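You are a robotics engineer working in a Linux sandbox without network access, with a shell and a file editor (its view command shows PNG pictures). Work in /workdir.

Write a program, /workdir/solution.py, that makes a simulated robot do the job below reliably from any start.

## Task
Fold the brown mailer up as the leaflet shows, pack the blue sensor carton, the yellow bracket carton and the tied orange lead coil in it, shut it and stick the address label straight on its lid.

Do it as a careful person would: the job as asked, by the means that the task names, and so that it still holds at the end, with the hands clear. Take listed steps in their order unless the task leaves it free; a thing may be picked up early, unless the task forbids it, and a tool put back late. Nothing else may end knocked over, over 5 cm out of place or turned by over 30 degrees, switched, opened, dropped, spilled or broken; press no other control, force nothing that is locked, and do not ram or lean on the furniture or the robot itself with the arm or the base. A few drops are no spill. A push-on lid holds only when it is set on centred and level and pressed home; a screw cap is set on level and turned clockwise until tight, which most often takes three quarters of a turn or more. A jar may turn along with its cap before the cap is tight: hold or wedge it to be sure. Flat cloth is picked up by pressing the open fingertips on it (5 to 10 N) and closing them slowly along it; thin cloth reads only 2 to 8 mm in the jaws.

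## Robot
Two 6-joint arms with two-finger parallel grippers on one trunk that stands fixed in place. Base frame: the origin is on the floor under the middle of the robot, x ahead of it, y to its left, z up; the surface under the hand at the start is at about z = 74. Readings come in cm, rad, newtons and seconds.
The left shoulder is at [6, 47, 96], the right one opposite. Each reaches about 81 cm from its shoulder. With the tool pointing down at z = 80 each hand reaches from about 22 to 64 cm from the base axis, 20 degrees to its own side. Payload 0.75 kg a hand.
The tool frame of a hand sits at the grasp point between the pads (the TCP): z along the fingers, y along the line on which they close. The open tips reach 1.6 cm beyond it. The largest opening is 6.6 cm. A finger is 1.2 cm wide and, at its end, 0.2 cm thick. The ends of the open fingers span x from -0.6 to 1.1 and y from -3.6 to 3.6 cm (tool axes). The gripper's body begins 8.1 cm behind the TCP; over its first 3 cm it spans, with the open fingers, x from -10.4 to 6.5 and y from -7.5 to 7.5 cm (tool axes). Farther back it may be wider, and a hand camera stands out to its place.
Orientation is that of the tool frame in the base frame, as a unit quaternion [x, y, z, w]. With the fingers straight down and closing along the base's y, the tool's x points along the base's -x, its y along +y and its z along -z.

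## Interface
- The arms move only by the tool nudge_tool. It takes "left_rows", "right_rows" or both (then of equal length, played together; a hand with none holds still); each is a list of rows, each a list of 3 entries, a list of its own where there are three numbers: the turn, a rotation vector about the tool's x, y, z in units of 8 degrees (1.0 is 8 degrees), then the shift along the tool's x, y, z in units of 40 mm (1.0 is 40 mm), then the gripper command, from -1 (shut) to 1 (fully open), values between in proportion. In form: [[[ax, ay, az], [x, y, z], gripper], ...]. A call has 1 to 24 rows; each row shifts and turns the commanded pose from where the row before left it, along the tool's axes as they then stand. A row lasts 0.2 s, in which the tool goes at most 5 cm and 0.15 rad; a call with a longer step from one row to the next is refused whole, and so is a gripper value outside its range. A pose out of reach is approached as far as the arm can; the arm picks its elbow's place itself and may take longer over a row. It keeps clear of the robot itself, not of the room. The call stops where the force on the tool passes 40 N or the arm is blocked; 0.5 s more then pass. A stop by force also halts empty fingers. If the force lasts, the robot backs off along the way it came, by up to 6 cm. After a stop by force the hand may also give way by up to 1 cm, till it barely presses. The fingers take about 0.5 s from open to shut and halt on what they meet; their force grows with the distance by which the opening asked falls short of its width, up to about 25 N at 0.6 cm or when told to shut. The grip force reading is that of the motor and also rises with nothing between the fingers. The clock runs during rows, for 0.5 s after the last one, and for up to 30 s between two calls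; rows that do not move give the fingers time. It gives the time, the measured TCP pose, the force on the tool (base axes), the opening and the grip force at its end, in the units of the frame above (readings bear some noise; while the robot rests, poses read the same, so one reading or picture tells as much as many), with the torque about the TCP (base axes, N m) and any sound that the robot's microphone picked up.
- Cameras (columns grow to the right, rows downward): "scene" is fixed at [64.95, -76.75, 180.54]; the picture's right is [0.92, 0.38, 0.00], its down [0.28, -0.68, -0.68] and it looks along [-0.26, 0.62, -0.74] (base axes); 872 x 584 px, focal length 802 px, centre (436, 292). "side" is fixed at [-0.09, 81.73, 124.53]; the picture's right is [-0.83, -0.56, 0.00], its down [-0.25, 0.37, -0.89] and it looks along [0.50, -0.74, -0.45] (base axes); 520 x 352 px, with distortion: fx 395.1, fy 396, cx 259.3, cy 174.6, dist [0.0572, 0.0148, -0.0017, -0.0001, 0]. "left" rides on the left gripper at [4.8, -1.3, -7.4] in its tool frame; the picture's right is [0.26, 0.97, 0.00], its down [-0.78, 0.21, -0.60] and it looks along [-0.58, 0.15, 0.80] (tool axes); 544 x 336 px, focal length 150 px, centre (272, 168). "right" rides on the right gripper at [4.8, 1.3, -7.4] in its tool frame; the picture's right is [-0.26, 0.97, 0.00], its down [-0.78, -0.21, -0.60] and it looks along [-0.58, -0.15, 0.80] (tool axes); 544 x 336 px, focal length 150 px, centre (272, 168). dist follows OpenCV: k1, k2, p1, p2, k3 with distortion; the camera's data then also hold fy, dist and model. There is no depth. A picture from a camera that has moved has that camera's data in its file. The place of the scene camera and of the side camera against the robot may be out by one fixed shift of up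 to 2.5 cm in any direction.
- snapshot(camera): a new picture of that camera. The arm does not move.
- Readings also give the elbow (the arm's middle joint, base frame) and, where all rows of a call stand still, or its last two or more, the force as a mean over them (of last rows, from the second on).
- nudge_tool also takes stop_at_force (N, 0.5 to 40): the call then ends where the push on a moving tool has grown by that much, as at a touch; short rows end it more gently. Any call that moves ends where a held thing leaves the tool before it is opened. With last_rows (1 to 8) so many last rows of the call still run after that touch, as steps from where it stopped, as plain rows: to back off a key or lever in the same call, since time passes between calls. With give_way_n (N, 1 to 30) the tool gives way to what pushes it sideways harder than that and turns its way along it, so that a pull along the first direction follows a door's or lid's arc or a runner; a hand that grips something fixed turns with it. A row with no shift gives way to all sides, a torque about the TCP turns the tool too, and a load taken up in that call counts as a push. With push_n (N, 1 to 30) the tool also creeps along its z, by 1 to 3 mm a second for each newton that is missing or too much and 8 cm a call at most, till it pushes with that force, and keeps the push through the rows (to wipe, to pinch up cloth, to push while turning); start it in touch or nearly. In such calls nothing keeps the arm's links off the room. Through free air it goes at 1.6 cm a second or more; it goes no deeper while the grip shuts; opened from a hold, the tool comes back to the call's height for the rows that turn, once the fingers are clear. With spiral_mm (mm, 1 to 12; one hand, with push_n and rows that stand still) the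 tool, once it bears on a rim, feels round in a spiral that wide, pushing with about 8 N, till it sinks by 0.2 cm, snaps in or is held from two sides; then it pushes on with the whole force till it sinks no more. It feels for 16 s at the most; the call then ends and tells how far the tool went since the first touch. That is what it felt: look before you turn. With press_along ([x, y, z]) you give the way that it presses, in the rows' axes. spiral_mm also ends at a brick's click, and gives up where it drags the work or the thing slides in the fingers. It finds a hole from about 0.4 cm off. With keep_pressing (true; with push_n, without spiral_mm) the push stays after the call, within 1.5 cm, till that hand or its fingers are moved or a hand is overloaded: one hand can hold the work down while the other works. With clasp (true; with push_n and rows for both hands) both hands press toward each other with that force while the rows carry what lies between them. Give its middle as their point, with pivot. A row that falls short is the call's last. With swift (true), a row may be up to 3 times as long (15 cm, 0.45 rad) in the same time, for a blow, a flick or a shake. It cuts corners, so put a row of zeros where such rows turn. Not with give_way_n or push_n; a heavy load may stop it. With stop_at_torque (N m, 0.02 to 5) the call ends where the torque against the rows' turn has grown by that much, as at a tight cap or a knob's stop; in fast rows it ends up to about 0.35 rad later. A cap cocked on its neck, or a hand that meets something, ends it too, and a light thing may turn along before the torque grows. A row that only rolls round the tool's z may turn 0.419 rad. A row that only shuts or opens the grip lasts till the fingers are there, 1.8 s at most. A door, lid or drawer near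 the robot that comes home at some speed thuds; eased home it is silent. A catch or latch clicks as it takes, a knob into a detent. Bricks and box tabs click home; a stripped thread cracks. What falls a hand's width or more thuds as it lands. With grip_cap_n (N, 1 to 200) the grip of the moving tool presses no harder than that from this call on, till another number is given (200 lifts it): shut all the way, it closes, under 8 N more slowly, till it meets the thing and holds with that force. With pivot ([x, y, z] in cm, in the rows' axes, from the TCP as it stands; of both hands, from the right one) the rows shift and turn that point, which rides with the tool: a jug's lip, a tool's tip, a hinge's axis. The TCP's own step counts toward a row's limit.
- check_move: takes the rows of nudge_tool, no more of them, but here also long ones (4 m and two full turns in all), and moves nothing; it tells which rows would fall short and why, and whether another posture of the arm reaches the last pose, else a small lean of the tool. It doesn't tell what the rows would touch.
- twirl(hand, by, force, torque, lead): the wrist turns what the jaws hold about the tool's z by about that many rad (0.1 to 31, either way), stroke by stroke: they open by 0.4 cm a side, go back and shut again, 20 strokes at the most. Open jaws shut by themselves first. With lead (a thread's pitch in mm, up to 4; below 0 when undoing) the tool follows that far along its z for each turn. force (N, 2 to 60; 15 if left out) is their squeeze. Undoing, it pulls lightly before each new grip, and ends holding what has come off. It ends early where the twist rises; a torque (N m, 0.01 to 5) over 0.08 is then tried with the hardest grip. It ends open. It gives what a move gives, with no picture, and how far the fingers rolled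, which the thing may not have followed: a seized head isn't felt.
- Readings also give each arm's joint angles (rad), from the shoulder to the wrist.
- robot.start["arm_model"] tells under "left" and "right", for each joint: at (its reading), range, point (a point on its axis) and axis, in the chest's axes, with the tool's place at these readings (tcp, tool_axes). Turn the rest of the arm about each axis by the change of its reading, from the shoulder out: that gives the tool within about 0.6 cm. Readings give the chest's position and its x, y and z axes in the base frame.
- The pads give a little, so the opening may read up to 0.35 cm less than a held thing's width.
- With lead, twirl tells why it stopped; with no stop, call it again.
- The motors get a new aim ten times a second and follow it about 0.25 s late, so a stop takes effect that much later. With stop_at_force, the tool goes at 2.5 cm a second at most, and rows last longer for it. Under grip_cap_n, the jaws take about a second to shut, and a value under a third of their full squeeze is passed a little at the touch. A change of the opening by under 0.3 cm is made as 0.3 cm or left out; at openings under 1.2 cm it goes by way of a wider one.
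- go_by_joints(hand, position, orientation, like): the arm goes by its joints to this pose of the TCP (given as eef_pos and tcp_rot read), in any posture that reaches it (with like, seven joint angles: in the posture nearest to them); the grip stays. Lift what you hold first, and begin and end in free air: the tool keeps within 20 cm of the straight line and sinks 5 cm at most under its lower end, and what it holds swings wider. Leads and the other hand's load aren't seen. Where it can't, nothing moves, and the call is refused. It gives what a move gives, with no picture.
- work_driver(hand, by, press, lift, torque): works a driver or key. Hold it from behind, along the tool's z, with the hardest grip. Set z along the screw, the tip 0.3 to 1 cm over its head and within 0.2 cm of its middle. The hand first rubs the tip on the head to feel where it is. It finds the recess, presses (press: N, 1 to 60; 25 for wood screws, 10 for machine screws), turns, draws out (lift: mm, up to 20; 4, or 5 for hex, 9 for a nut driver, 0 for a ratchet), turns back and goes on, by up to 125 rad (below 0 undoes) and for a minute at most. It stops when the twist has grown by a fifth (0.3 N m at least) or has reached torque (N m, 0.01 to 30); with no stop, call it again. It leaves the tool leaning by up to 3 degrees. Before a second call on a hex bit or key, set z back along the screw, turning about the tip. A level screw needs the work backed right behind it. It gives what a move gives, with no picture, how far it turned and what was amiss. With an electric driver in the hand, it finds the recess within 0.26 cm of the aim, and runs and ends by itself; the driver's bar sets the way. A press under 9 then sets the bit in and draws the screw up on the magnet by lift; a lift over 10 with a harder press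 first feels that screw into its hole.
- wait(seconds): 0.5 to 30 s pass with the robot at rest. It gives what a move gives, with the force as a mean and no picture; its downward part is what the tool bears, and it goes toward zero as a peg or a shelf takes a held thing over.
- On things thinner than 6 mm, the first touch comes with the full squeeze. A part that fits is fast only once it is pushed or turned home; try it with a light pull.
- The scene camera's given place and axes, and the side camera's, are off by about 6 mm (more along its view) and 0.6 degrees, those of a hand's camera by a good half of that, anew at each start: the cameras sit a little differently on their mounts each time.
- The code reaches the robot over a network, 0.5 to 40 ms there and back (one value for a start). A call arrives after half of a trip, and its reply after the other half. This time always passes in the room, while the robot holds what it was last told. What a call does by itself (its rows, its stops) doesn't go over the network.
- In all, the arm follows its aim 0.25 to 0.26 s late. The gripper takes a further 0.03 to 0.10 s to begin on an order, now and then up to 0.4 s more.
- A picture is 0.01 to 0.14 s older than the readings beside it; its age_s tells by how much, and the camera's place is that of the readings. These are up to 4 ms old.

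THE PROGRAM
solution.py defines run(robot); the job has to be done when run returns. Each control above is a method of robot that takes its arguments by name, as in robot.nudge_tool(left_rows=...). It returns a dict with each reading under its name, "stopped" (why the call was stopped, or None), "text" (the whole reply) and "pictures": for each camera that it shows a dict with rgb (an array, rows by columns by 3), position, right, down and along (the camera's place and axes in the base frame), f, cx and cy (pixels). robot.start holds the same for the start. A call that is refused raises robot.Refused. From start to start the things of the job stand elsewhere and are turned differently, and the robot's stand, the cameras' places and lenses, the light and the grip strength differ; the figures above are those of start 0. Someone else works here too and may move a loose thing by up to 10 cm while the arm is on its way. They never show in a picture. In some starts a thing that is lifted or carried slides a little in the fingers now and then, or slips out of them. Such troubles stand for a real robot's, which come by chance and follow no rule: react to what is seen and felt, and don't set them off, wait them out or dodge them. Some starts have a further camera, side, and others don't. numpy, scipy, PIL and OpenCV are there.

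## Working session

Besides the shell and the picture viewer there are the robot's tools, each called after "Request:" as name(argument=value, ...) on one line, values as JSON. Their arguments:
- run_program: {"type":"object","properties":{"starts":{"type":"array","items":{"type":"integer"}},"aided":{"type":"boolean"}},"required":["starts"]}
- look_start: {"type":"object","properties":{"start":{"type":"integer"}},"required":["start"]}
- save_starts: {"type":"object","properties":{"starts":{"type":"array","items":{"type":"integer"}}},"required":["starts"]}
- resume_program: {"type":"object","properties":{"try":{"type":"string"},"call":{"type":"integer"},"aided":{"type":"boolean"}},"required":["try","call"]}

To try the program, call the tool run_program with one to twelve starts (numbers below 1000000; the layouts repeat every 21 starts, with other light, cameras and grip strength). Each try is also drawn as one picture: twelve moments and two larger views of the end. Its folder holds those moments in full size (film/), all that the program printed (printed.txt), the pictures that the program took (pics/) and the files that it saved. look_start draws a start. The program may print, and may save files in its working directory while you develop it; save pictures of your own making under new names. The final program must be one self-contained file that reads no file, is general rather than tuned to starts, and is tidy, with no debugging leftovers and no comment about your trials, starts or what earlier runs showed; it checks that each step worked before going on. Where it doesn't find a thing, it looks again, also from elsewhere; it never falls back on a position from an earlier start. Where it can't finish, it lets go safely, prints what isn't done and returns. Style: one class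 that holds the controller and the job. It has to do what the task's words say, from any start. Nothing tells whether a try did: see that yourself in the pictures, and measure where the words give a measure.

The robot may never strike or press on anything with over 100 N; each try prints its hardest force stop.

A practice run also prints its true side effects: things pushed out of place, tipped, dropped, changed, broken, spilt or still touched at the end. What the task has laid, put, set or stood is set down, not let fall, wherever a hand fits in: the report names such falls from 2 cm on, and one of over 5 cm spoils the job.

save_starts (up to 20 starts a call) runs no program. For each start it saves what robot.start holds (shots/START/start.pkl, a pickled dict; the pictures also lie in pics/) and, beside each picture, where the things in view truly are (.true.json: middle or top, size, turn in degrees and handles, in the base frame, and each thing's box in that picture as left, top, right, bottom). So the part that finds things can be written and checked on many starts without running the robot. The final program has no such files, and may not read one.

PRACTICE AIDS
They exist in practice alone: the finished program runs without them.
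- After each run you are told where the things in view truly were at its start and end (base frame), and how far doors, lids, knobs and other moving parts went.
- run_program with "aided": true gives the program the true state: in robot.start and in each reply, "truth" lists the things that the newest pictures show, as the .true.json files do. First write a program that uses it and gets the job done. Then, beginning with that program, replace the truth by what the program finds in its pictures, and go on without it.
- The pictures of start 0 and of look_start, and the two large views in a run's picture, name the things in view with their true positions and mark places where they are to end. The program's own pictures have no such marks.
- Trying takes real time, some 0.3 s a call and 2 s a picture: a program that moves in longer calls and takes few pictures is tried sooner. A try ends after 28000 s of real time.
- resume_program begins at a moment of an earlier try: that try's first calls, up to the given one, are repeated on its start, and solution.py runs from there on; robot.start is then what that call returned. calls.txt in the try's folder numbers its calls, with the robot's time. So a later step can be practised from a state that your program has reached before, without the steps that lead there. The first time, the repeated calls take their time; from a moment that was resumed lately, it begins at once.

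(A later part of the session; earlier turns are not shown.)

```bash
cd /workdir/src; cat p6.py dev.py xj.py fin.py; cat ../L ../S; cd ..; ./L 170 080_start33 '## 9' | head -90; ./L 170 080_start37 | tail -30
```

```text
    # ------------------------------------------------------------------ label

    def find_label(self):
        """Look over the right of the bench for the label on its feeder. Its middle and axes (base frame), or None."""
        for x, y in ((39, -35), (31, -36), (48, -36), (40, -27), (40, -44)):
            spot = np.array([x, y, LABEL_Z])
            self.move({RIGHT: [dict(p=self.tip(RIGHT) * [1, 1, 0] + 20 * UP), self.from_base(dict(self.gaze(spot, 16, tool(-90, 10)), sweep=True))]})
            seen = self.see_label(self.snap(RIGHT), spot, np.eye(3), 17)
            if seen:
                return seen
        return None

    def see_label(self, view, near, axes, within):
        """The label's middle and axes (base frame), if it lies in that plane within that far of that place."""
        disc = cv2.getStructuringElement(cv2.MORPH_ELLIPSE, (int(view['f'] / max(self.project(view, near)[1], 10)) * 2 + 1,) * 2)
        for light in (.3, 0, -.3, -.6):
            white, solid = (view['light'] > light) & (np.abs(view['warm'] - .02) < .12), np.zeros(view['warm'].shape, 'u1')
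            cv2.drawContours(solid, cv2.findContours(white.astype('u1'), cv2.RETR_EXTERNAL, cv2.CHAIN_APPROX_NONE)[0], -1, 1, -1)
            for middle, size, own in self.patches(view, cv2.morphologyEx(solid, cv2.MORPH_OPEN, disc), near, axes):
                if np.linalg.norm(middle - near) < within and np.abs(np.divide(size, LABEL_SIZE) - 1).max() < .13:
                    return self.fit_label(view, middle, own)
        return None

    def fit_label(self, view, middle, axes):
        """Refine the label's place by its four edges; its known size tells how far off it is."""
        eye, offsets = self.camera(view, self.state)[0], np.arange(-.6, .61, .03)
        normals = np.repeat([U, -U, V, -V], 12, 0)
        points = (normals + np.cross(UP, normals) * np.tile(np.linspace(-.8, .8, 12), 4)[:, None]) * [*LABEL_SIZE, 0] / 2
        gradient = np.c_[normals[:, :2], np.cross(points, normals)[:, 2], (points * normals).sum(1)]
        for _ in range(2):
            at = self.project(view, middle + (points[:, None] + normals[:, None] * offsets[:, None]) @ axes.T)[0]
            profile = map_coordinates(view['rgb'][..., 2].astype('f4'), [at[..., 1], at[..., 0]], order=1)
            miss, change = offsets[4:-4][(profile[:, :-8] - profile[:, 8:]).argmax(1)], np.zeros(4)
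            for scale in (1, .3, .1, .05, .05):
                weight = 1 / (1 + np.square((miss - gradient @ change) / scale))
                change = np.linalg.solve(gradient.T * weight @ gradient, gradient.T * weight @ miss)
            middle, axes = eye + (middle + axes[:, :2] @ change[:2] - eye) / (1 + change[3]), axes @ spin(UP, change[2])
        self.log('  label', middle, np.degrees(np.arctan2(-axes[0, 1], axes[1, 1])).round(1), np.median(np.abs(miss - gradient @ change)).round(2))  #D
        return middle, axes

    @staticmethod
    def label_grip(lean, swing):
        """Tool axes in the label's own: leaning toward its far end, and swung about the closing line."""
        return tool(-90, lean) @ turn(V, swing)

    def label_attitude(self, middle, axes):
        """The lean and swing in which the hand best gets at the label's free end."""
        def room(lean, swing):
            frame, tip = axes @ self.label_grip(lean, swing), middle + axes @ [-4.4, 0, -1]
            body = tip + np.array([(x, y, -z) for x in (-2.6, 2.6) for y, z in ((4.5, 6.7), (6, 8.8), (6, 11.3), (.5, 22))]) @ frame.T
            q = np.array([inverse(RIGHT, tip + axes @ shift - frame @ [0, 2.5, TIP], frame) for shift in ([0, 0, 0], [-2, 2, 5], [4, 0, 10])])
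            return min(np.maximum(body[:, 0] - BASE_FRONT, body[:, 2] - BASE_TOP).min() / 8, q[:, 4].min() - .3,
                       ([2.95, 2.4, 2.75] - np.abs(q[:, [2, 3, 5]])).min())

        return max(((lean, swing) for lean in range(25, 56, 3) for swing in (-15, -8, 0, 8, 15)),
                   key=lambda pair: min(room(*pair), .08) * 600 + pair[0] - abs(pair[1]) / 4)

    def take_label(self, middle, axes):
        """Scoop the label's free end up, pinch it and peel it off its feeder. The tool's swing."""
        lean, swing = self.label_attitude(middle, axes)

        def at(along, up, **way):
            return self.from_base(dict(way, p=middle + axes @ [along, 0, up], finger=1, R=axes @ self.label_grip(lean, swing)))

        self.move({RIGHT: [at(-5.5, 9, gap=OPEN, sweep=True), at(-5.5, 4.5), dict(rows=2)]}, step=1.3)
        middle, axes = self.see_label(self.snap(RIGHT), middle, axes, 3) or (middle, axes)
        slope = np.tan(np.radians(lean))
        back, low = -4.5 - slope / 2, -.5 - .65 / slope
        self.move({RIGHT: [at(back, 2, gap=5), at(back, -.3, step=.6), at(-4.2, low, step=.4)]})
        self.move({RIGHT: [at(-3.3, low - .2), at(-2.9, -.3), at(-2.6, .6), dict(gap=0, finger=1, rows=7), dict(rows=3)]}, step=.3, free=False)
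        self.lab('pinched')  #D
        self.move({RIGHT: [at(-2.2, 1.4), at(-1.2, 3), at(.2, 5.5), at(.2, 9, step=1)]}, step=.35, free=False)
        return swing

    def lay_label(self, swing):
        """Bring the label over the lid, see how it sits in the fingers, and lay it down far end first."""
        square, slant = turn(UP, 90), turn(V, 25)
        frame = square @ self.label_grip(65, swing)
        hover = LABEL_PLACE + [0, -2, 5.2]
        self.move({RIGHT: [dict(R=square @ self.label_grip(8, swing), p=self.tip(RIGHT) * [1, 1, 0] + 19 * UP, sweep=True),
                           dict(p=hover + [6, -2, 5], R=square @ self.label_grip(30, swing)), dict(p=hover + 3 * UP, R=frame)],
                   LEFT: self.gaze([3.5, 1, LID_TOP + 1], 11, inward(LEFT, 30, 180, pitch=-10))})
        self.go(RIGHT, hover, step=.6)
        view = self.snap(LEFT)
        self.absorb(view)
        to_base, tip = self.mailer_frame()[1], self.tip(RIGHT)
        seen = self.see_label(view, self.world(tip + square @ slant @ (2.3 * U)), to_base @ square @ slant, 3)
        self.lab('hover')  #D
        if not seen:
            return False
        middle, axes = self.local(seen[0]), to_base.T @ seen[1]
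        mend = square @ slant @ axes.T
        frame, arm = mend @ frame, mend @ (tip - middle) - square @ slant @ (4 * U)
        end, length = LABEL_PLACE + 4 * V, -arm @ square @ slant[:, 0]
        self.log('arm', arm, length, Rotation.from_matrix(mend).as_rotvec(degrees=True))  #D
        self.move({RIGHT: [dict(p=end + arm + .8 * UP, R=frame, step=.5), dict(p=end + arm, step=.3)]}, free=False)
        self.lab('touch')  #D
        self.move({RIGHT: [dict(p=end + turn(U, angle) @ arm, rows=2) for angle in (6, 12, 18)]}, free=False)
        self.lab('laid')  #D
        self.move({LEFT: [dict(p=LABEL_PLACE + [0, 2.8, 3], R=inward(LEFT, 35, 0), gap=0), dict(p=LABEL_PLACE + [0, 2.8, .6], step=.6)]})
        self.land(LEFT, LABEL_PLACE + 2.8 * V)
        self.go(LEFT, F=-10 * UP, rows=3, free=False)
        self.lab('pressed')  #D
        self.ck('pressed')  #D
        self.move({RIGHT: [dict(gap=2.5, finger=1, rows=5), dict(rows=2)]}, free=False)
        self.lab('opened')  #D
        tip = self.tip(RIGHT, 1)
        self.go(RIGHT, tip - 5 * V + .5 * UP, finger=1, step=.4, free=False)
        self.go(RIGHT, tip - 4 * V + 6 * UP, square @ self.label_grip(40, swing))
        self.rise(LEFT)
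        return True

    def rub_label(self):
        """Dab the whole label down, from the end that is stuck toward the other."""
        self.move({RIGHT: dict(p=[16, -8, 15], R=inward(RIGHT, 25), gap=OPEN), LEFT: dict(p=LABEL_PLACE + [0, 3, 1.5])})
        for v in (3.3, 1.7, 0, -1.7, -3.3):
            spots = [LABEL_PLACE + [u, v, 0] for u in (0, -2.2, 2.2)]
            self.move({LEFT: [way for spot in spots for way in (
                dict(p=spot + 1.3 * UP), dict(p=spot, rows=2), dict(F=-8 * UP), dict(rows=2), dict(p=spot + 1.3 * UP, F=[0, 0, 0], rows=2))]},
                free=False)
        self.rise(LEFT, height=12)

    # dev harness
    def log(self,*a):
        with open('log.txt','a') as f: f.write(' '.join(str(x) for x in a)+'\n')
    def heard(self):
        s=[v for k,v in self.last.items() if 'sound' in k or 'hear' in k]
        if s: self.log('   SOUND',self.robot.n,s)
    def short(self,n): return n if isinstance(n,str) else n[0].replace('front ','f').replace('back ','b')+'LR'[n[1]>0]
    def true_state(self):
        th={t['name']:t for t in self.robot.truth};m=th.get('brown mailer');ang={}
        for n in CREASE:
            k=n if isinstance(n,str) else NAME[n[1]]+' '+n[0]
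            k=k.replace('outer','outer wall').replace('inner','inner wall').replace('ridge','wall top').replace('wing','lid wing').replace('tuck','tuck flap')
            if k in('front','back'):k+=' wall'
            if 'brown mailer '+k in th: ang[n]=th['brown mailer '+k]['now']
        return m,ang
    def tell(self,tag=''):
        m,ang=self.true_state()
        if m: self.log(f' #{self.robot.n} pic{self.robot.pics} {tag} TRUE',m['centre'][:2],m['yaw'],'tilt %s'%m['tilt'] if m['tilt'] else '',' '.join(f'{self.short(n)}={a:.0f}' for n,a in ang.items() if abs(a)>1.5 and not(getattr(self,"quiet",0) and n not in("lid","tuck") and n[0]!="wing")))
    def peek(self,tag='',cam='scene'):
        self.robot.snapshot(camera=cam)
        if getattr(self,'quiet',0):
            T={t['name']:t for t in self.robot.truth}
            for c in('left','right'):
                if not all('brown mailer '+k in T for k in('lid','tuck flap','left lid wing','right lid wing')):
                    self.robot.snapshot(camera=c);T.update({t['name']:t for t in self.robot.truth})
            self.robot.truth=list(T.values())
        self.tell(tag)
    def seen(self,view,state,miss,fits):
        m,ang=self.true_state();im=cv2.resize(np.ascontiguousarray(view['rgb'][...,::-1]),None,fx=2,fy=2,interpolation=cv2.INTER_CUBIC)
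        for P,c in zip(self.dbg,((0,0,255),(0,255,0))):
            for p in P: cv2.circle(im,tuple(int(x) for x in np.clip(p*2+1,-99,2000)),1,c,-1)
        os.makedirs('fit',exist_ok=True);cv2.imwrite('fit/%03d.jpg'%self.robot.pics,im)
        e=state[PLACE]*[1,1,180/np.pi]
        self.log(f' look pic{self.robot.pics} {NAME[view["hand"]][0]}','ok' if fits else 'BAD',len(miss),'%.2f'%(np.median(np.abs(miss)) if len(miss) else 9),e.round(1),('err %s'%(e-[*m['centre'][:2],m['yaw']]).round(1)) if m else '',
            ' '.join(f'{self.short(n)}={np.degrees(state[i]):.0f}'+(f'({ang[n]:.0f})' if n in ang else '') for n,i in CREASE.items() if abs(state[i])>.06 or abs(ang.get(n,0))>3))
    def rep(self,tag,*hands,finger=0):
        for h in hands:
            self.log(f'  {self.robot.n} t={self.last["time"]:.0f} {tag} {NAME[h][0]} tip',self.tip(h,finger).round(1),'err',(self.pose(h)[0]-self.pose(h,self.aim[h])[0]).round(1),'F',self.felt(h).round(0),'gap',self.opening(h),self.last[NAME[h]+'_finger_force'])
    def cheat(self):
        m,ang=self.true_state();self.state[PLACE]=[*m['centre'][:2],np.radians(m['yaw'])]
    def ck(self,name):
        d={k:v for k,v in self.__dict__.items() if k not in('robot','last','dbg','views','tips')};d['views']=[];d['tips']=[]
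        pickle.dump((self.robot.n,self.robot.pics,d),open(f'ck_{name}.pkl','wb'));self.log('== ck',name,self.robot.n,'t=%.0f'%self.last['time'])

import os,pickle,base64,zlib,traceback
np.set_printoptions(precision=2,suppress=True,linewidth=200)
class Rec:
    def __init__(s,r):
        s._r=r;s.start=r.start;s.Refused=r.Refused;s._f=open('rec.pkl','wb');s.n=0;s.pics=0;s.truth=r.start.get('truth',[])
    def __getattr__(s,n):
        def f(**kw):
            out=getattr(s._r,n)(**kw);s.n+=1
            if out.get('pictures'): s.pics+=1;s.truth=out.get('truth',[])
            pickle.dump((s.n,n,kw,{k:v for k,v in out.items() if k!='pictures'}),s._f);s._f.flush();return out
        return f
def run(robot):
    r=Rec(robot)
    if RESUME:
        b=MailerJob.__new__(MailerJob);r.n,r.pics,d=pickle.loads(zlib.decompress(base64.b64decode(RESUME)));b.clicks=0;b.packing=False;b.slack={};b.__dict__.update(d);b.robot=r
        b.last=robot.start if 'left_eef_pos' in robot.start else r.wait(seconds=.5)
    else: b=MailerJob(r)
    try: experiment(b)
    except Exception: b.log('EXC',*[l.strip() for l in traceback.format_exc().split('\n') if 'File' in l or 'Error' in l or 'Refused' in l][1:])
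    b.log('end t=%.0f calls %d'%(b.last['time'],r.n))
def told(b,*names):
    for n in names:
        t=[t for t in b.robot.truth if n in t['name']]
        if n in b.goods:
            m,a=b.goods[n];b.log('  goods',b.robot.n,'pic',b.robot.pics,n[:6],m[:2].round(1),getattr(b,'fits',''),*(('err',(m-t[0]['centre'])[:2].round(1),round((np.degrees(np.arctan2(a[1,0],a[0,0]))-t[0]['yaw'])%180-90),'z',t[0]['centre'][2],'tilt',t[0]['tilt'],'loc',b.local(t[0]['centre'])[:2].round(1)) if t else ()))
def lab(b,tag='',cams=()):
    for c in cams: b.robot.snapshot(camera=c)
    t=[t for t in b.robot.truth if t['name']=='address label']
    b.log(' ',b.robot.n,'label',tag,[[v for k,v in x.items() if k not in('name','box','size')] for x in t],'F',b.felt(RIGHT).round(),'gap',b.opening(RIGHT),'err',(b.pose(RIGHT)[0]-b.pose(RIGHT,b.aim[RIGHT])[0]).round(1))
MailerJob.told=told;MailerJob.lab=lab
def experiment(b,upto=UPTO):
    for i,(what,step) in list(enumerate(b.steps()))[getattr(b,'stage',0):upto]:
        b.log('##',i,what);b.quiet=i>9;step();b.stage=i+1;b.ck('s%d'%(i+1))
    if upto>12:
        for h in NAME: b.withdraw(h)
        b.log('DONE')
import glob,re
src=''.join(open(f).read() for f in sorted(glob.glob('/workdir/src/p[0-9].py')))
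src=''.join(l for l in src.splitlines(True) if not l.rstrip().endswith('#D'))
src=src.rstrip('\n')+'\n\n\ndef run(robot):\n    MailerJob(robot).run()\n'
assert not re.search(r'self\.(log|rep|peek|ck|told|lab|seen|heard|dbg|tips|fits)\b',src)
compile(src,'s','exec');open('/workdir/solution.py','w').write(src);print(len(src.splitlines()),'lines')
#!/bin/bash
# L [width] [run] [from-pattern]
d=$(ls -d /workdir/runs/$2* | tail -1); echo $d; sed -n "/${3:-.}/,\$p" $d/log.txt | grep -v -E "glide|lever|  land | land " | sed -E 's/; the commanded.*//; s/ +/ /g; s/File "solution.py", line ([0-9]+), in /\1:/g' | cut -c1-${1:-170}
#!/bin/bash
# summary of runs with prefix
for d in /workdir/runs/$1*; do echo "== $(basename $d) $(grep '^## ' $d/log.txt | tail -1) | $(grep -E '^end|^DONE' $d/log.txt | tr '\n' ' ') BAD=$(grep -c BAD $d/log.txt) stops=$(grep -c '!!!' $d/log.txt)"; grep -E '^EXC' $d/log.txt | sed -E 's/File "solution.py", line ([0-9]+), in /\1:/g' | cut -c1-260; done
/workdir/runs/080_start33
## 9 pack the goods
 goods 298 pic 63 blue s [34.8 48.2] [0.1] err [ 0.4 -0.4] -3 z 74.9 tilt 0 loc [-45.9 -4.6]
 300 t=541 lower l tip [-45.4 -4.3 1.1] err [0.2 0.1 0. ] F [1. 0. 1.] gap 6.58 0.1
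 301 t=542 lower l tip [-45.4 -4.3 0.5] err [0.2 0. 0. ] F [1. 1. 1.] gap 6.58 0.0
 302 t=544 gripped l tip [-45.4 -4.4 0.4] err [ 0.2 0. -0.1] F [-0. 1. 1.] gap 3.5 31.6
 look pic64 l ok 93 0.50 [ 39.9 2.7 -89.1] err [ 0.2 -0.3 -0.1] front=89(89) back=89(89) fearL=90(90) bearL=90(90) outerL=90(90) ridgeL=80(81) innerL=99(98) fearR=90 bear
 astray [-0.12 -0.12 0.4 ]
 305 t=550 lower l tip [-4. 0.9 7.4] err [-0.2 0.2 -0.2] F [-6. -4. 1.] gap 3.5 31.8
 306 t=551 lower l tip [-4.1 0.8 5.9] err [-0.4 0.3 -0.2] F [0. 0. 1.] gap 3.5 31.7
 307 t=552 lower l tip [-3.7 0.8 5. ] err [-0.2 0.2 -0.1] F [-6. -3. 1.] gap 3.5 31.3
 308 t=553 lower l tip [-3.8 0.7 3.4] err [-0.3 0.2 -0.3] F [1. 1. 1.] gap 3.5 31.7
 309 t=554 lower l tip [-4. 0.6 2.5] err [-0.4 0.1 -0.3] F [1. 0. 0.] gap 3.5 31.5
 310 t=555 lower l tip [-3.6 0.7 2. ] err [-0.2 0.1 -0.2] F [-5. -3. 1.] gap 3.5 31.1
 311 t=556 lower l tip [-3.8 0.6 1.2] err [-0.3 0.1 -0.2] F [1. 1. 0.] gap 3.5 32.0
 312 t=557 set down l tip [-4.9 0.9 1.1] err [-0.2 0.3 0. ] F [ 6. 3. -2.] gap 3.5 31.7
 #313 pic65 TRUE [39.7, 3.0] -89.0 front=89 back=89 fearL=90 bearL=90 outerL=90 ridgeL=81 innerL=98 innerR=98
 goods 313 pic 65 blue s [34.8 48.2] [0.12] err [-5.8 40.2] 65 z 75.7 tilt 13 loc [-5.3 0.8]
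 goods 316 pic 66 blue s [40.7 8.2] [0.19] err [ 0.2 -0.1] 1 z 75.2 tilt 0 loc [-5.6 0.7]
 goods 319 pic 67 yellow [45.8 48.3] [0.07] err [ 0.3 -0.3] -2 z 74.9 tilt 0 loc [-45.8 6.3]
 321 t=569 lower l tip [-44.5 6.3 1. ] err [ 0.2 -0. -0. ] F [-1. -0. 2.] gap 6.61 0.1
 322 t=570 lower l tip [-44.5 6.2 0.4] err [ 0.2 -0. -0.1] F [-1. 1. 2.] gap 6.61 0.1
 323 t=572 gripped l tip [-44.5 6.2 0.4] err [ 0.2 -0.1 -0.1] F [ 1. 2. -0.] gap 3.5 32.3
 look pic68 l ok 102 0.50 [ 39.9 2.7 -89.3] err [ 0.3 -0.4 -0.3] front=89(89) back=89(89) fearL=90 bearL=90 outerL=90 ridgeL=80(81) innerL=99(98) fearR=90 bearR=90 outerR
 astray [-0.05 -0.29 0.4 ]
 326 t=579 lower l tip [0.5 1.1 7. ] err [-0.4 0.4 -0.3] F [-1. -0. 1.] gap 3.5 31.5
 327 t=580 lower l tip [0.7 0.9 5.5] err [-0.4 0.4 -0.3] F [ 0. -1. 1.] gap 3.5 31.5
 328 t=580 lower l tip [0.7 0.8 4.5] err [-0.5 0.3 -0.3] F [-1. 0. 0.] gap 3.5 31.9
 329 t=582 lower l tip [0.9 0.8 3. ] err [-0.4 0.2 -0.4] F [ 1. -0. 1.] gap 3.5 32.0
 330 t=582 lower l tip [1.2 1. 2.5] err [-0.1 0.4 0. ] F [-4. -2. 0.] gap 3.5 32.0
 331 t=583 lower l tip [0.8 0.7 1.5] err [-0.3 0.1 -0.3] F [1. 0. 1.] gap 3.5 32.5
 332 t=584 lower l tip [1. 1.1 1. ] err [-0.1 0.3 -0.1] F [-5. -4. 1.] gap 3.5 31.7
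 333 t=585 set down l tip [-0.7 1. 0.6] err [-0.3 0.3 -0.2] F [ 7. 3. -2.] gap 3.5 31.6
 #334 pic69 TRUE [39.6, 3.1] -89.0 front=89 back=89 fearL=90 bearL=90 outerL=90 ridgeL=81 innerL=98 bearR=90 outerR=90 innerR=98
 goods 334 pic 69 yellow [45.8 48.3] [0.16] err [ 4.2 44.4] 69 z 75.3 tilt 1 loc [-1.2 1.8]
 goods 337 pic 70 yellow [41.8 3.5] [0.15] err [ 0.2 -0.3] 1 z 75.2 tilt 0 loc [-1.1 1.8]
 goods 341 pic 71 orange [54.6 54.5] [0.11] err [ 0.3 -0.5] 31 z 74.8 tilt 0 loc [-52.1 15.1]
 343 t=599 lower l tip [-52.8 13.8 1. ] err [ 0.3 0. -0.1] F [1. 0. 2.] gap 3.18 0.0
 344 t=600 lower l tip [-52.9 14.2 0.7] err [0.3 0.4 0.2] F [ 0. -4. 0.] gap 3.18 0.0
 345 t=602 gripped l tip [-53. 13.9 0.4] err [ 0.2 0. -0.1] F [1. 2. 0.] gap 1.26 29.2
 look pic72 l ok 98 0.75 [ 39.9 2.7 -89.3] err [ 0.3 -0.4 -0.3] front=89(89) back=89(89) fearL=90 bearL=90 outerL=90 ridgeL=80 innerL=99 fearR=90(90) bearR=90(90) outerR=
 astray [-0.33 -0.08 0.35]
 349 t=610 lower l tip [ 2.8 -0.6 8. ] err [-0.2 0.8 0.7] F [-3. -1. 1.] gap 1.26 28.5
 look pic73 r ok 441 0.50 [ 39.8 2.9 -89.2] err [ 0.2 -0.2 -0.2] front=89(89) back=89(89) fearL=90 bearL=90 outerL=90 ridgeL=80 innerL=99 fearR=90(90) bearR=90(90) outerR
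 look pic74 l ok 101 0.50 [ 39.9 2.8 -89.4] err [ 0.3 -0.3 -0.4] front=89(89) back=89(89) fearL=90 bearL=90 outerL=90 ridgeL=80 innerL=99 fearR=90(90) bearR=90(90) outerR
 astray [-0.36 -0.11 0.35]
 356 t=623 lower l tip [ 2.7 -0.8 7.9] err [-0.3 0.6 0.6] F [-5. -3. 1.] gap 1.23 27.7
 look pic75 r ok 303 0.50 [ 39.8 2.9 -89.2] err [ 0.2 -0.2 -0.2] front=89(89) back=89(89) fearL=90 bearL=90 outerL=90 ridgeL=80 innerL=99 fearR=90(90) bearR=90(90) outerR
 look pic76 l ok 99 0.75 [ 39.9 2.8 -89.2] err [ 0.3 -0.3 -0.2] front=89(89) back=89(89) fearL=90 bearL=90 outerL=90 ridgeL=80 innerL=99 fearR=90(90) bearR=90(90) outerR=
 astray [-0.37 -0.03 0.35]
 363 t=637 lower l tip [ 3. -0.8 7.8] err [-0.1 0.7 0.5] F [-2. -0. 0.] gap 1.23 27.6
 look pic77 r ok 356 0.50 [ 39.8 2.9 -89.2] err [ 0.2 -0.2 -0.2] front=89(89) back=89(89) fearL=90 bearL=90 outerL=90 ridgeL=80 innerL=99 fearR=90(90) bearR=90(90) outerR
EXC 1729:experiment 1546:pack_goods 1376:pack 1358:stow raise RuntimeError(f'the {name} could not be lowered into the mailer') RuntimeError: the orange lead coil could no
end t=644 calls 367
/workdir/runs/080_start37
## 0 find the blank and the goods
blank [ 0.89 38.5 0. ] -164.0
 look pic2 l ok 172 0.25 [ 39.1 -1.1 -164.2] err [ 0.2 -0. -0.2] 
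 look pic2 r ok 147 0.25 [ 38.9 -1.5 -164.1] err [-0. -0.4 -0.1] 
 look pic4 l ok 250 0.25 [ 38.9 -1.5 -164.1] err [ 0. -0.4 -0.1] 
 look pic4 r ok 229 0.25 [ 39. -1.5 -164.2] err [ 0.1 -0.4 -0.2] 
 look pic6 l ok 193 0.25 [ 38.8 -1.4 -164.1] err [-0.1 -0.3 -0.1] 
 look pic6 r ok 147 0.25 [ 38.8 -1.4 -164.1] err [-0.1 -0.3 -0.1] 
 look pic8 l ok 240 0.25 [ 38.9 -1.3 -164.3] err [ 0. -0.2 -0.3] 
 look pic8 r ok 227 0.25 [ 38.9 -1.2 -164.4] err [ 0. -0.1 -0.4] 
 look pic10 l ok 173 0.25 [ 38.9 -1.2 -164.3] err [-0. -0.1 -0.3] 
 look pic10 r ok 142 0.25 [ 38.7 -1.1 -164.5] err [-0.2 -0. -0.5] 
 look pic12 l ok 214 0.25 [ 38.7 -1.1 -164.5] err [-0.2 -0. -0.5] 
 look pic12 r ok 202 0.25 [ 38.6 -1.3 -164.5] err [-0.3 -0.2 -0.5] 
bench 22.0 71.0
 goods 22 pic 13 blue s [40.3 21.8] [0.41] err [ 0. -0.3] 0 z 74.9 tilt 0 loc [ -7.8 -22.1]
 goods 22 pic 13 yellow [55.7 26.9] [0.41] err [-0. -0.5] 0 z 74.9 tilt 0 loc [-24.1 -23.1]
 goods 22 pic 13 orange [71.6 28.8] [0.41] err [-0. -0.6] -51 z 74.8 tilt 0 loc [-40. -20.8]
== ck s1 22 t=25
## 1 move the goods aside
 goods 26 pic 14 orange [71.6 29. ] [0.1] err [-0. -0.4] -51 z 74.8 tilt 0 loc [-40. -20.8]
 28 t=36 lower l tip [-40.2 -22.2 1.3] err [-0.1 0.2 0.2] F [ 6. -3. 2.] gap 3.19 0.0
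 29 t=37 lower l tip [-40. -22.4 0.5] err [-0. 0.2 -0. ] F [-1. 1. 1.] gap 3.19 0.1
 30 t=39 gripped l tip [-40. -22.5 0.6] err [0. 0.1 0.1] F [-4. 2. -0.] gap 1.41 23.3
unreachable -1 {'p': array([-22.56, -34.15, 4.5 ])} 1.0 [-0.2 0.45 2. -0. 0.17 2.7 ]
EXC 1729:experiment 1448:clear_bench 1336:park 1231:ferry 340:move 267:trace raise RuntimeError(f'the {NAME[hand]} hand cannot reach where it has to') RuntimeError: the l
end t=39 calls 30
```

```bash
cd /workdir; cat /tmp/r.py; python3 /tmp/r.py 080_start33 346 350 | cut -c1-260; ls runs/080_start33 runs/080_start33/film; cat sheet.py
```

```text
import pickle,sys,glob
f=open(glob.glob(f'/workdir/runs/{sys.argv[1]}*')[0]+'/rec.pkl','rb');a,b=int(sys.argv[2]),int(sys.argv[3])
while 1:
    try:n,name,kw,o=pickle.load(f)
    except EOFError:break
    if a<=n<=b:
        print(n,name,{k:(len(v) if isinstance(v,list) else v) for k,v in kw.items()},*[(k[:1]+k.split('_')[-1][:5],v) for k,v in o.items() if k.split('_',1)[-1] in('eef_pos','force') and (k.split('_')[0]+'_rows' in kw)],o.get('stopped') and o['stopped'][:90],[(k,v) for k,v in o.items() if 'reach' in k])
346 nudge_tool {'left_rows': 24} ('lpos', [38.61, 7.75, 85.77]) ('lforce', [-2.4, 4.6, 0.0]) None []
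347 nudge_tool {'left_rows': 3} ('lpos', [38.57, 0.68, 85.55]) ('lforce', [-3.1, 6.3, -0.2]) None []
348 snapshot {'camera': 'left'} None []
349 nudge_tool {'left_rows': 3} ('lpos', [38.99, 0.36, 83.68]) ('lforce', [-1.3, 3.0, 0.7]) None []
350 nudge_tool {'left_rows': 20} ('lpos', [37.29, 42.39, 84.94]) ('lforce', [2.9, -2.4, -1.6]) None []
runs/080_start33:
calls.txt
ck_s1.pkl
ck_s2.pkl
ck_s3.pkl
ck_s4.pkl
ck_s5.pkl
ck_s6.pkl
ck_s7.pkl
ck_s8.pkl
ck_s9.pkl
film
film.png
fit
log.txt
pics
printed.txt
rec.pkl
solution.py

runs/080_start33/film:
00_0s.png
01_48s.png
02_83s.png
03_134s.png
04_189s.png
05_277s.png
06_346s.png
07_453s.png
08_465s.png
09_505s.png
10_538s.png
11_644s.png
import sys,glob,cv2,numpy as np
# sheet.py run cam cols scale [crop x0,y0,x1,y1 | -] [from to]
import os
if os.path.exists('/workdir/v/s.png'): os.remove('/workdir/v/s.png')
run,cam,cols,sc=sys.argv[1],sys.argv[2],int(sys.argv[3]),float(sys.argv[4])
d=sorted(glob.glob(f'/workdir/runs/*'))[-1] if run=='last' else glob.glob(f'/workdir/runs/{run}*')[0]
fs=[f for f in sorted(glob.glob(d+'/pics/*.png')) if any(f.endswith('_'+c+'.png') for c in cam.split(','))]
num=lambda f:int(f.split('/')[-1].split('_')[0])
fs.sort(key=num)
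if len(sys.argv)>6:
    if sys.argv[6][0]=='-': fs=fs[int(sys.argv[6]):int(sys.argv[7]) if len(sys.argv)>7 else None]
    elif ',' in sys.argv[6]: fs=[f for f in fs if num(f) in map(int,sys.argv[6].split(','))]
    else: fs=[f for f in fs if int(sys.argv[6])<=num(f)<=(int(sys.argv[7]) if len(sys.argv)>7 else 1e9)]
else: fs=[f for f in fs if num(f)>0]
ims=[]
for f in fs:
    im=cv2.imread(f)
    if len(sys.argv)>5 and sys.argv[5]!='-':
        x0,y0,x1,y1=map(int,sys.argv[5].split(','));im=im[y0:y1,x0:x1]
    im=cv2.resize(im,None,fx=sc,fy=sc,interpolation=cv2.INTER_AREA if sc<1 else cv2.INTER_CUBIC)
    if ims and im.shape!=ims[0].shape: im=cv2.resize(im,ims[0].shape[1::-1],interpolation=cv2.INTER_AREA)
    im=(255*(im/255.)**0.8).astype('u1')
    cv2.putText(im,f.split('/')[-1][:-4],(3,13),0,.45,(0,255,255),1);ims.append(im)
while len(ims)%cols: ims.append(ims[0]*0)
cv2.imwrite('/workdir/v/s.png',np.vstack([np.hstack(ims[i:i+cols]) for i in range(0,len(ims),cols)]))
print(d,len(fs))
```

```bash
cd /workdir/src; cat t13.py dry.py ed.py mk.py off.py; cd ..; for s in 32 3 31; do ./L 200 080_start$s | grep -n -E '!!!|BAD|^##|^/work' | cut -c1-220; done
```

```text
exec(open('/workdir/src/dry.py').read())
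def truth(s):
    T={}
    for f in glob.glob(f'/workdir/shots/{s}/pics/*.true.json'):
        d=json.load(open(f));T.update({t['name']:t for t in d['things']})
    return T
class Q(Dry):
    quick=True
    def snap(s,h): return s.v0[h>0]
    def absorb(s,v): return True
    def sight_fingertips(s,v): pass
    def told(s,*a): pass
    def lab(s,*a): pass
    def rep(s,*a,**k): pass
    def measure_bench(s,v): MailerJob.measure_bench(s,s.v0)
    def plan(s,v): return MailerJob.plan(s,s.v0)
    def see_goods(s,v,n,l=0): return None if l else s.G[n]
    def find_blank(s,v): m=s.T['brown mailer'];return [*m['centre'][:2],np.radians(m['yaw'])]
    def opening(s,h): return s.gap.get(h,6.6) or (.18,3.5,.9)[s.carry]
    carry=0
    def pick(s,n,a):
        s.carry=1;g=MailerJob.pick(s,n,a);s.grip=g;return g
    def release(s,n):
        own=s.mailer_frame()[1]@s.pose(LEFT)[1]@s.grip.T;s.G[n]=(s.world(s.tip(LEFT))-own@GOODS[n][1][0],own);s.out.append(n[0]+str(s.G[n][0][:2].round().astype(int)));MailerJob.release(s,n);s.carry=0
    def shove(s,n,g=None): MailerJob.shove(s,n,g);s.G[n]=s.goods[n];s.out.append('shove '+n[0])
    def label_attitude(s,*a): r=MailerJob.label_attitude(s,*a);s.out.append(str(r));return r
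    def drag(s,*a): s.out.append('drag');MailerJob.drag(s,*a)
    def pinch_ear(s,e): MailerJob.pinch_ear(s,e);return 78 if e>0 else 88
    def roll_wall(s,h,p): s.carry=2;MailerJob.roll_wall(s,h,p);s.clicks=2;s.carry=0;return .9
    def sticks_out(s,*a): return False
    def press_lid(s,h): MailerJob.press_lid(s,h);return True
    def see_label(s,v,near,axes,w):
        if abs(near[2]-LABEL_Z)<.01: t=s.T['address label'];return np.array(t['centre']),turn(UP,t['yaw']+90)
        return near,axes
    def move(s,ways,step=3.,free=True,**o):
        if not s.quick: return Dry.move(s,ways,step,free)
        T={h:s.trace(h,w if isinstance(w,list) else [w],step) for h,w in ways.items()}
        for h,t in T.items(): s.aim[h],s.gap[h],s.force[h]=t[-1]
        return True
a,z=map(int,sys.argv[2].split('-')) if len(sys.argv)>2 else (99,99)
for s in eval(sys.argv[1]):
    b=Q(Fake(pickle.load(open(f'/workdir/shots/{s}/start.pkl','rb'))));b.T=truth(s);b.out=[]
    b.v0=[b.prepare(h,dict(b.last['pictures'][NAME[h]])) for h in NAME]
    b.G={n:(np.array(t['centre']),turn(UP,t['yaw']-90)) for n in GOODS for k,t in b.T.items() if n in k}
    for i,(w,f) in enumerate(b.steps()):
        b.quick=not a<=i<=z
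        try: f()
        except RuntimeError as e: b.out.append('FAIL '+w+' '+' '.join(re.findall(r'line \d+, in (\w+)',traceback.format_exc())[1:])+str(e));break
    print(s,b.bench_edge,round(b.leaflet),*b.out)
exec(open('/workdir/src/off.py').read())
import sys
from scipy.spatial import cKDTree
def box(x,y,s): 
    g=[np.linspace(a,b,int((b-a)/.8)+2) for a,b in(x,y,s)];P=np.array(np.meshgrid(*g)).reshape(3,-1).T;P[:,2]=1.6-P[:,2];return P
def hull(h,g):
    H=dict(rail=box((-2.2,3),(-7.5,7.5),(8.8,11.3)),cam=box((3,6.3),(h*1.3-2,h*1.3+2),(8.5,12.5)),d405=np.vstack([box((-11.5,-6.5),(-2.3,2.3),(11.2,15.5)),box((-6.5,-2),(-1.5,1.5),(11.2,14))]),wrist=box((-3,3),(-3,3),(11.3,24)))
    H['finger']=np.vstack([box((-.3-.33*t,.85+.26*t),(g/2+.087*t,g/2+.2+.49*t),(s,s+.01))*[1,k,1] for k in(-1,1) for s in np.arange(0,8.8,.7) for t in[min(s,6.7)]])
    return H
class Dry(MailerJob):
    skip=()
    def log(s,*a):
        if str(a[0])=='unreachable': print(a[0],a[1],a[2].get('p'),a[3],np.degrees(a[4]).round())
    def peek(s,*a): pass
    def ck(s,n): pass
    def true_state(s): return dict(centre=[0,0],yaw=0,tilt=0),{}
    def look(s,*h): return len(h)
    def joints(s,h): return s.aim[h] if h in s.aim else MailerJob.joints(s,h)
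    def opening(s,h): return max(s.gap.get(h,6.6),.18)
    def land(s,h,p,finger=0): s.go(h,p,finger=finger)
    def cloud(s,h,q,g):
        p,R=s.pose(h,q);return {k:s.world(p+v@R.T) for k,v in hull(h,g).items()}
    def move(s,ways,step=3.,free=True,**o):
        T={h:s.trace(h,w if isinstance(w,list) else [w],step) for h,w in ways.items()};N=max(map(len,T.values()));worst={}
        pts={}
        for n,(F,sh) in s.panels(s.state).items():
            O=np.array(PANELS[n][3],'f4');G=np.mgrid[O[:,0].min():O[:,0].max()+.01:.4,O[:,1].min():O[:,1].max()+.01:.4].reshape(2,-1).T
            G=G[[cv2.pointPolygonTest(O,(float(a),float(b)),False)>=0 for a,b in G]] if n not in CACHE else CACHE[n];CACHE[n]=G;pts[n]=cKDTree(G@F[:,:2].T+sh)
        def w(k,d): worst[k]=min(worst.get(k,9),d)
        for i in range(N):
            C={h:s.cloud(h,*(T[h][((i+1)*len(T[h])-1)//N][:2] if h in T else (s.aim[h],s.gap[h]))) for h in NAME}
            for h in T:
                q=T[h][((i+1)*len(T[h])-1)//N][0];mg=np.minimum(q-JOINT_LOW,JOINT_HIGH-q);w((NAME[h][0],'limit%d'%(mg.argmin()+1)),mg.min()*5);other=cKDTree(np.vstack(list(C[-h].values())))
                for k,P in C[h].items():
                    w((NAME[h][0],k,'hand'),other.query(P,distance_upper_bound=3)[0].min()-.5)
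                    w((NAME[h][0],k,'plate'),np.maximum(P[:,0]-17.6,P[:,2]-83.3).min())
                    w((NAME[h][0],k,'block'),np.maximum(P[:,1]+25,P[:,2]-81.8).min())
                    if k!='finger': w((NAME[h][0],k,'table'),P[:,2].min()-74.3)
                    for n,t in pts.items():
                        if k!='finger' or (free and n not in('floor',) and t.data[:,2].max()>75): w((NAME[h][0],k,s.short(n)),t.query(P,distance_upper_bound=3)[0].min()-.4)
        for h,t in T.items(): s.aim[h],s.gap[h],s.force[h]=t[-1]
        bad={' '.join(k):round(float(d),1) for k,d in worst.items() if d<.6}
        f=sys._getframe(1);names=[]
        while f and len(names)<3 and f.f_code.co_name!='<module>': names.append(f'{f.f_code.co_name}:{f.f_lineno}');f=f.f_back
        if bad and not names[0].startswith(('go','land','rise')): print('<'.join(names),bad)
        return True
CACHE={}
def dry(x,y,**ang):
    b=Dry(Fake(pickle.load(open('/workdir/shots/20/start.pkl','rb'))));b.state[PLACE]=[x,y,-np.pi/2]
    for h in NAME: b.aim[h]=b.solve(h,np.array([h*20,0,16.]),inward(h,35))
    return b
import re
def sub(f,a,b,n=1):
    s=open(f).read();assert s.count(a)>=1,(f,a);open(f,'w').write(s.replace(a,b) if n==0 else s.replace(a,b,n))
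def fn(f,name,new):
    s=open(f).read();m=re.search(r'    (@staticmethod\n    )?def '+name+r'\(.*?(?=\n    def |\n    @static|\n    # ---|\Z)',s,re.S);assert m,name
    open(f,'w').write(s[:m.start()]+new.strip('\n')+'\n'*bool(new.strip())+s[m.end()+(not new.strip()):])
# mk.py exp.py[:upto] [run_prefix ckname]
import sys,glob,base64,zlib,pickle
src=''.join(open(f).read() for f in sorted(glob.glob('/workdir/src/p[0-9].py')))+open('/workdir/src/dev.py').read()
res='';x,_,upto=sys.argv[1].partition(':')
if len(sys.argv)>2:
    f=glob.glob(f'/workdir/runs/{sys.argv[2]}*/ck_{sys.argv[3]}.pkl')[0];raw=open(f,'rb').read();res=base64.b64encode(zlib.compress(raw)).decode();print(f,'call',pickle.loads(raw)[0],len(res))
open('/workdir/solution.py','w').write(src+f'RESUME={res!r}\nUPTO={upto or 13}\n'+open(x).read())
compile(open('/workdir/solution.py').read(),'s','exec')
import os,json,glob
os.chdir('/tmp');exec(open('/workdir/solution.py').read())
class Fake:
    def __init__(s,start): s.start=start;s.truth=[];s.n=0;s.pics=0
    def wait(s,**k): return s.start
    def snapshot(s,**k): return s.start
def job(s): return MailerJob(Fake(pickle.load(open(f'/workdir/shots/{s}/start.pkl','rb'))))
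def pic(run,n):
    f=[x for x in sorted(glob.glob(f'/workdir/runs/{run}*/pics/*.png')) if '/000_' not in x][n-1];j=json.load(open(f[:-4]+'.json'));j['rgb']=cv2.imread(f)[...,::-1];return (-1 if 'left' in f else 1),j
def load(run,name,start):
    b=job(start);b.__dict__.update(pickle.load(open(glob.glob(f'/workdir/runs/{run}*/ck_{name}.pkl')[0],'rb'))[2]);return b
1:/workdir/runs/080_start32
2:## 0 find the blank and the goods
23:## 1 move the goods aside
28:!!! stopped in row 4 (left hand): the held thing left the tool
57:## 2 lay the blank square
77:## 3 raise the back wall
87:## 4 raise the front wall
97:## 5 fold the left ears in
104:## 6 fold the right ears in
111:## 7 lock the left wall
126:## 8 lock the right wall
139:## 9 pack the goods
192:## 10 crease the tuck
199:## 11 shut the lid
222:## 12 stick the label on
238:!!! None [('right hand out of reach, approached as far as the arm can', "row 13 (row 13: the arm would meet the robot's body; short by 0.3 cm and 0.0 rad)")]
1:/workdir/runs/080_start38
2:## 0 find the blank and the goods
21:## 1 move the goods aside
48:## 2 lay the blank square
60:## 3 raise the back wall
70:## 4 raise the front wall
80:## 5 fold the left ears in
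87:## 6 fold the right ears in
94:## 7 lock the left wall
107:## 8 lock the right wall
120:## 9 pack the goods
173:## 10 crease the tuck
180:## 11 shut the lid
203:## 12 stick the label on
1:/workdir/runs/080_start31
2:## 0 find the blank and the goods
21:## 1 move the goods aside
50:## 2 lay the blank square
57:!!! stopped in row 15 (left hand): the force on the tool passed its limit at 40 N (the readings are from after the stop)
75:## 3 raise the back wall
85:## 4 raise the front wall
95:## 5 fold the left ears in
102:## 6 fold the right ears in
109:## 7 lock the left wall
122:## 8 lock the right wall
135:## 9 pack the goods
188:## 10 crease the tuck
195:## 11 shut the lid
218:## 12 stick the label on
225: look pic101 l BAD 246 0.50 [ 39.9 3.8 -91.1] err [-0. 0.1 -0.1] front=89(89) back=90 lid=92(91) tuck=89(88) fearL=89 bearL=89 outerL=89 ridgeL=80(81) innerL=99 wingL=90(89) fearR=90(90) bearR=90 oute
```

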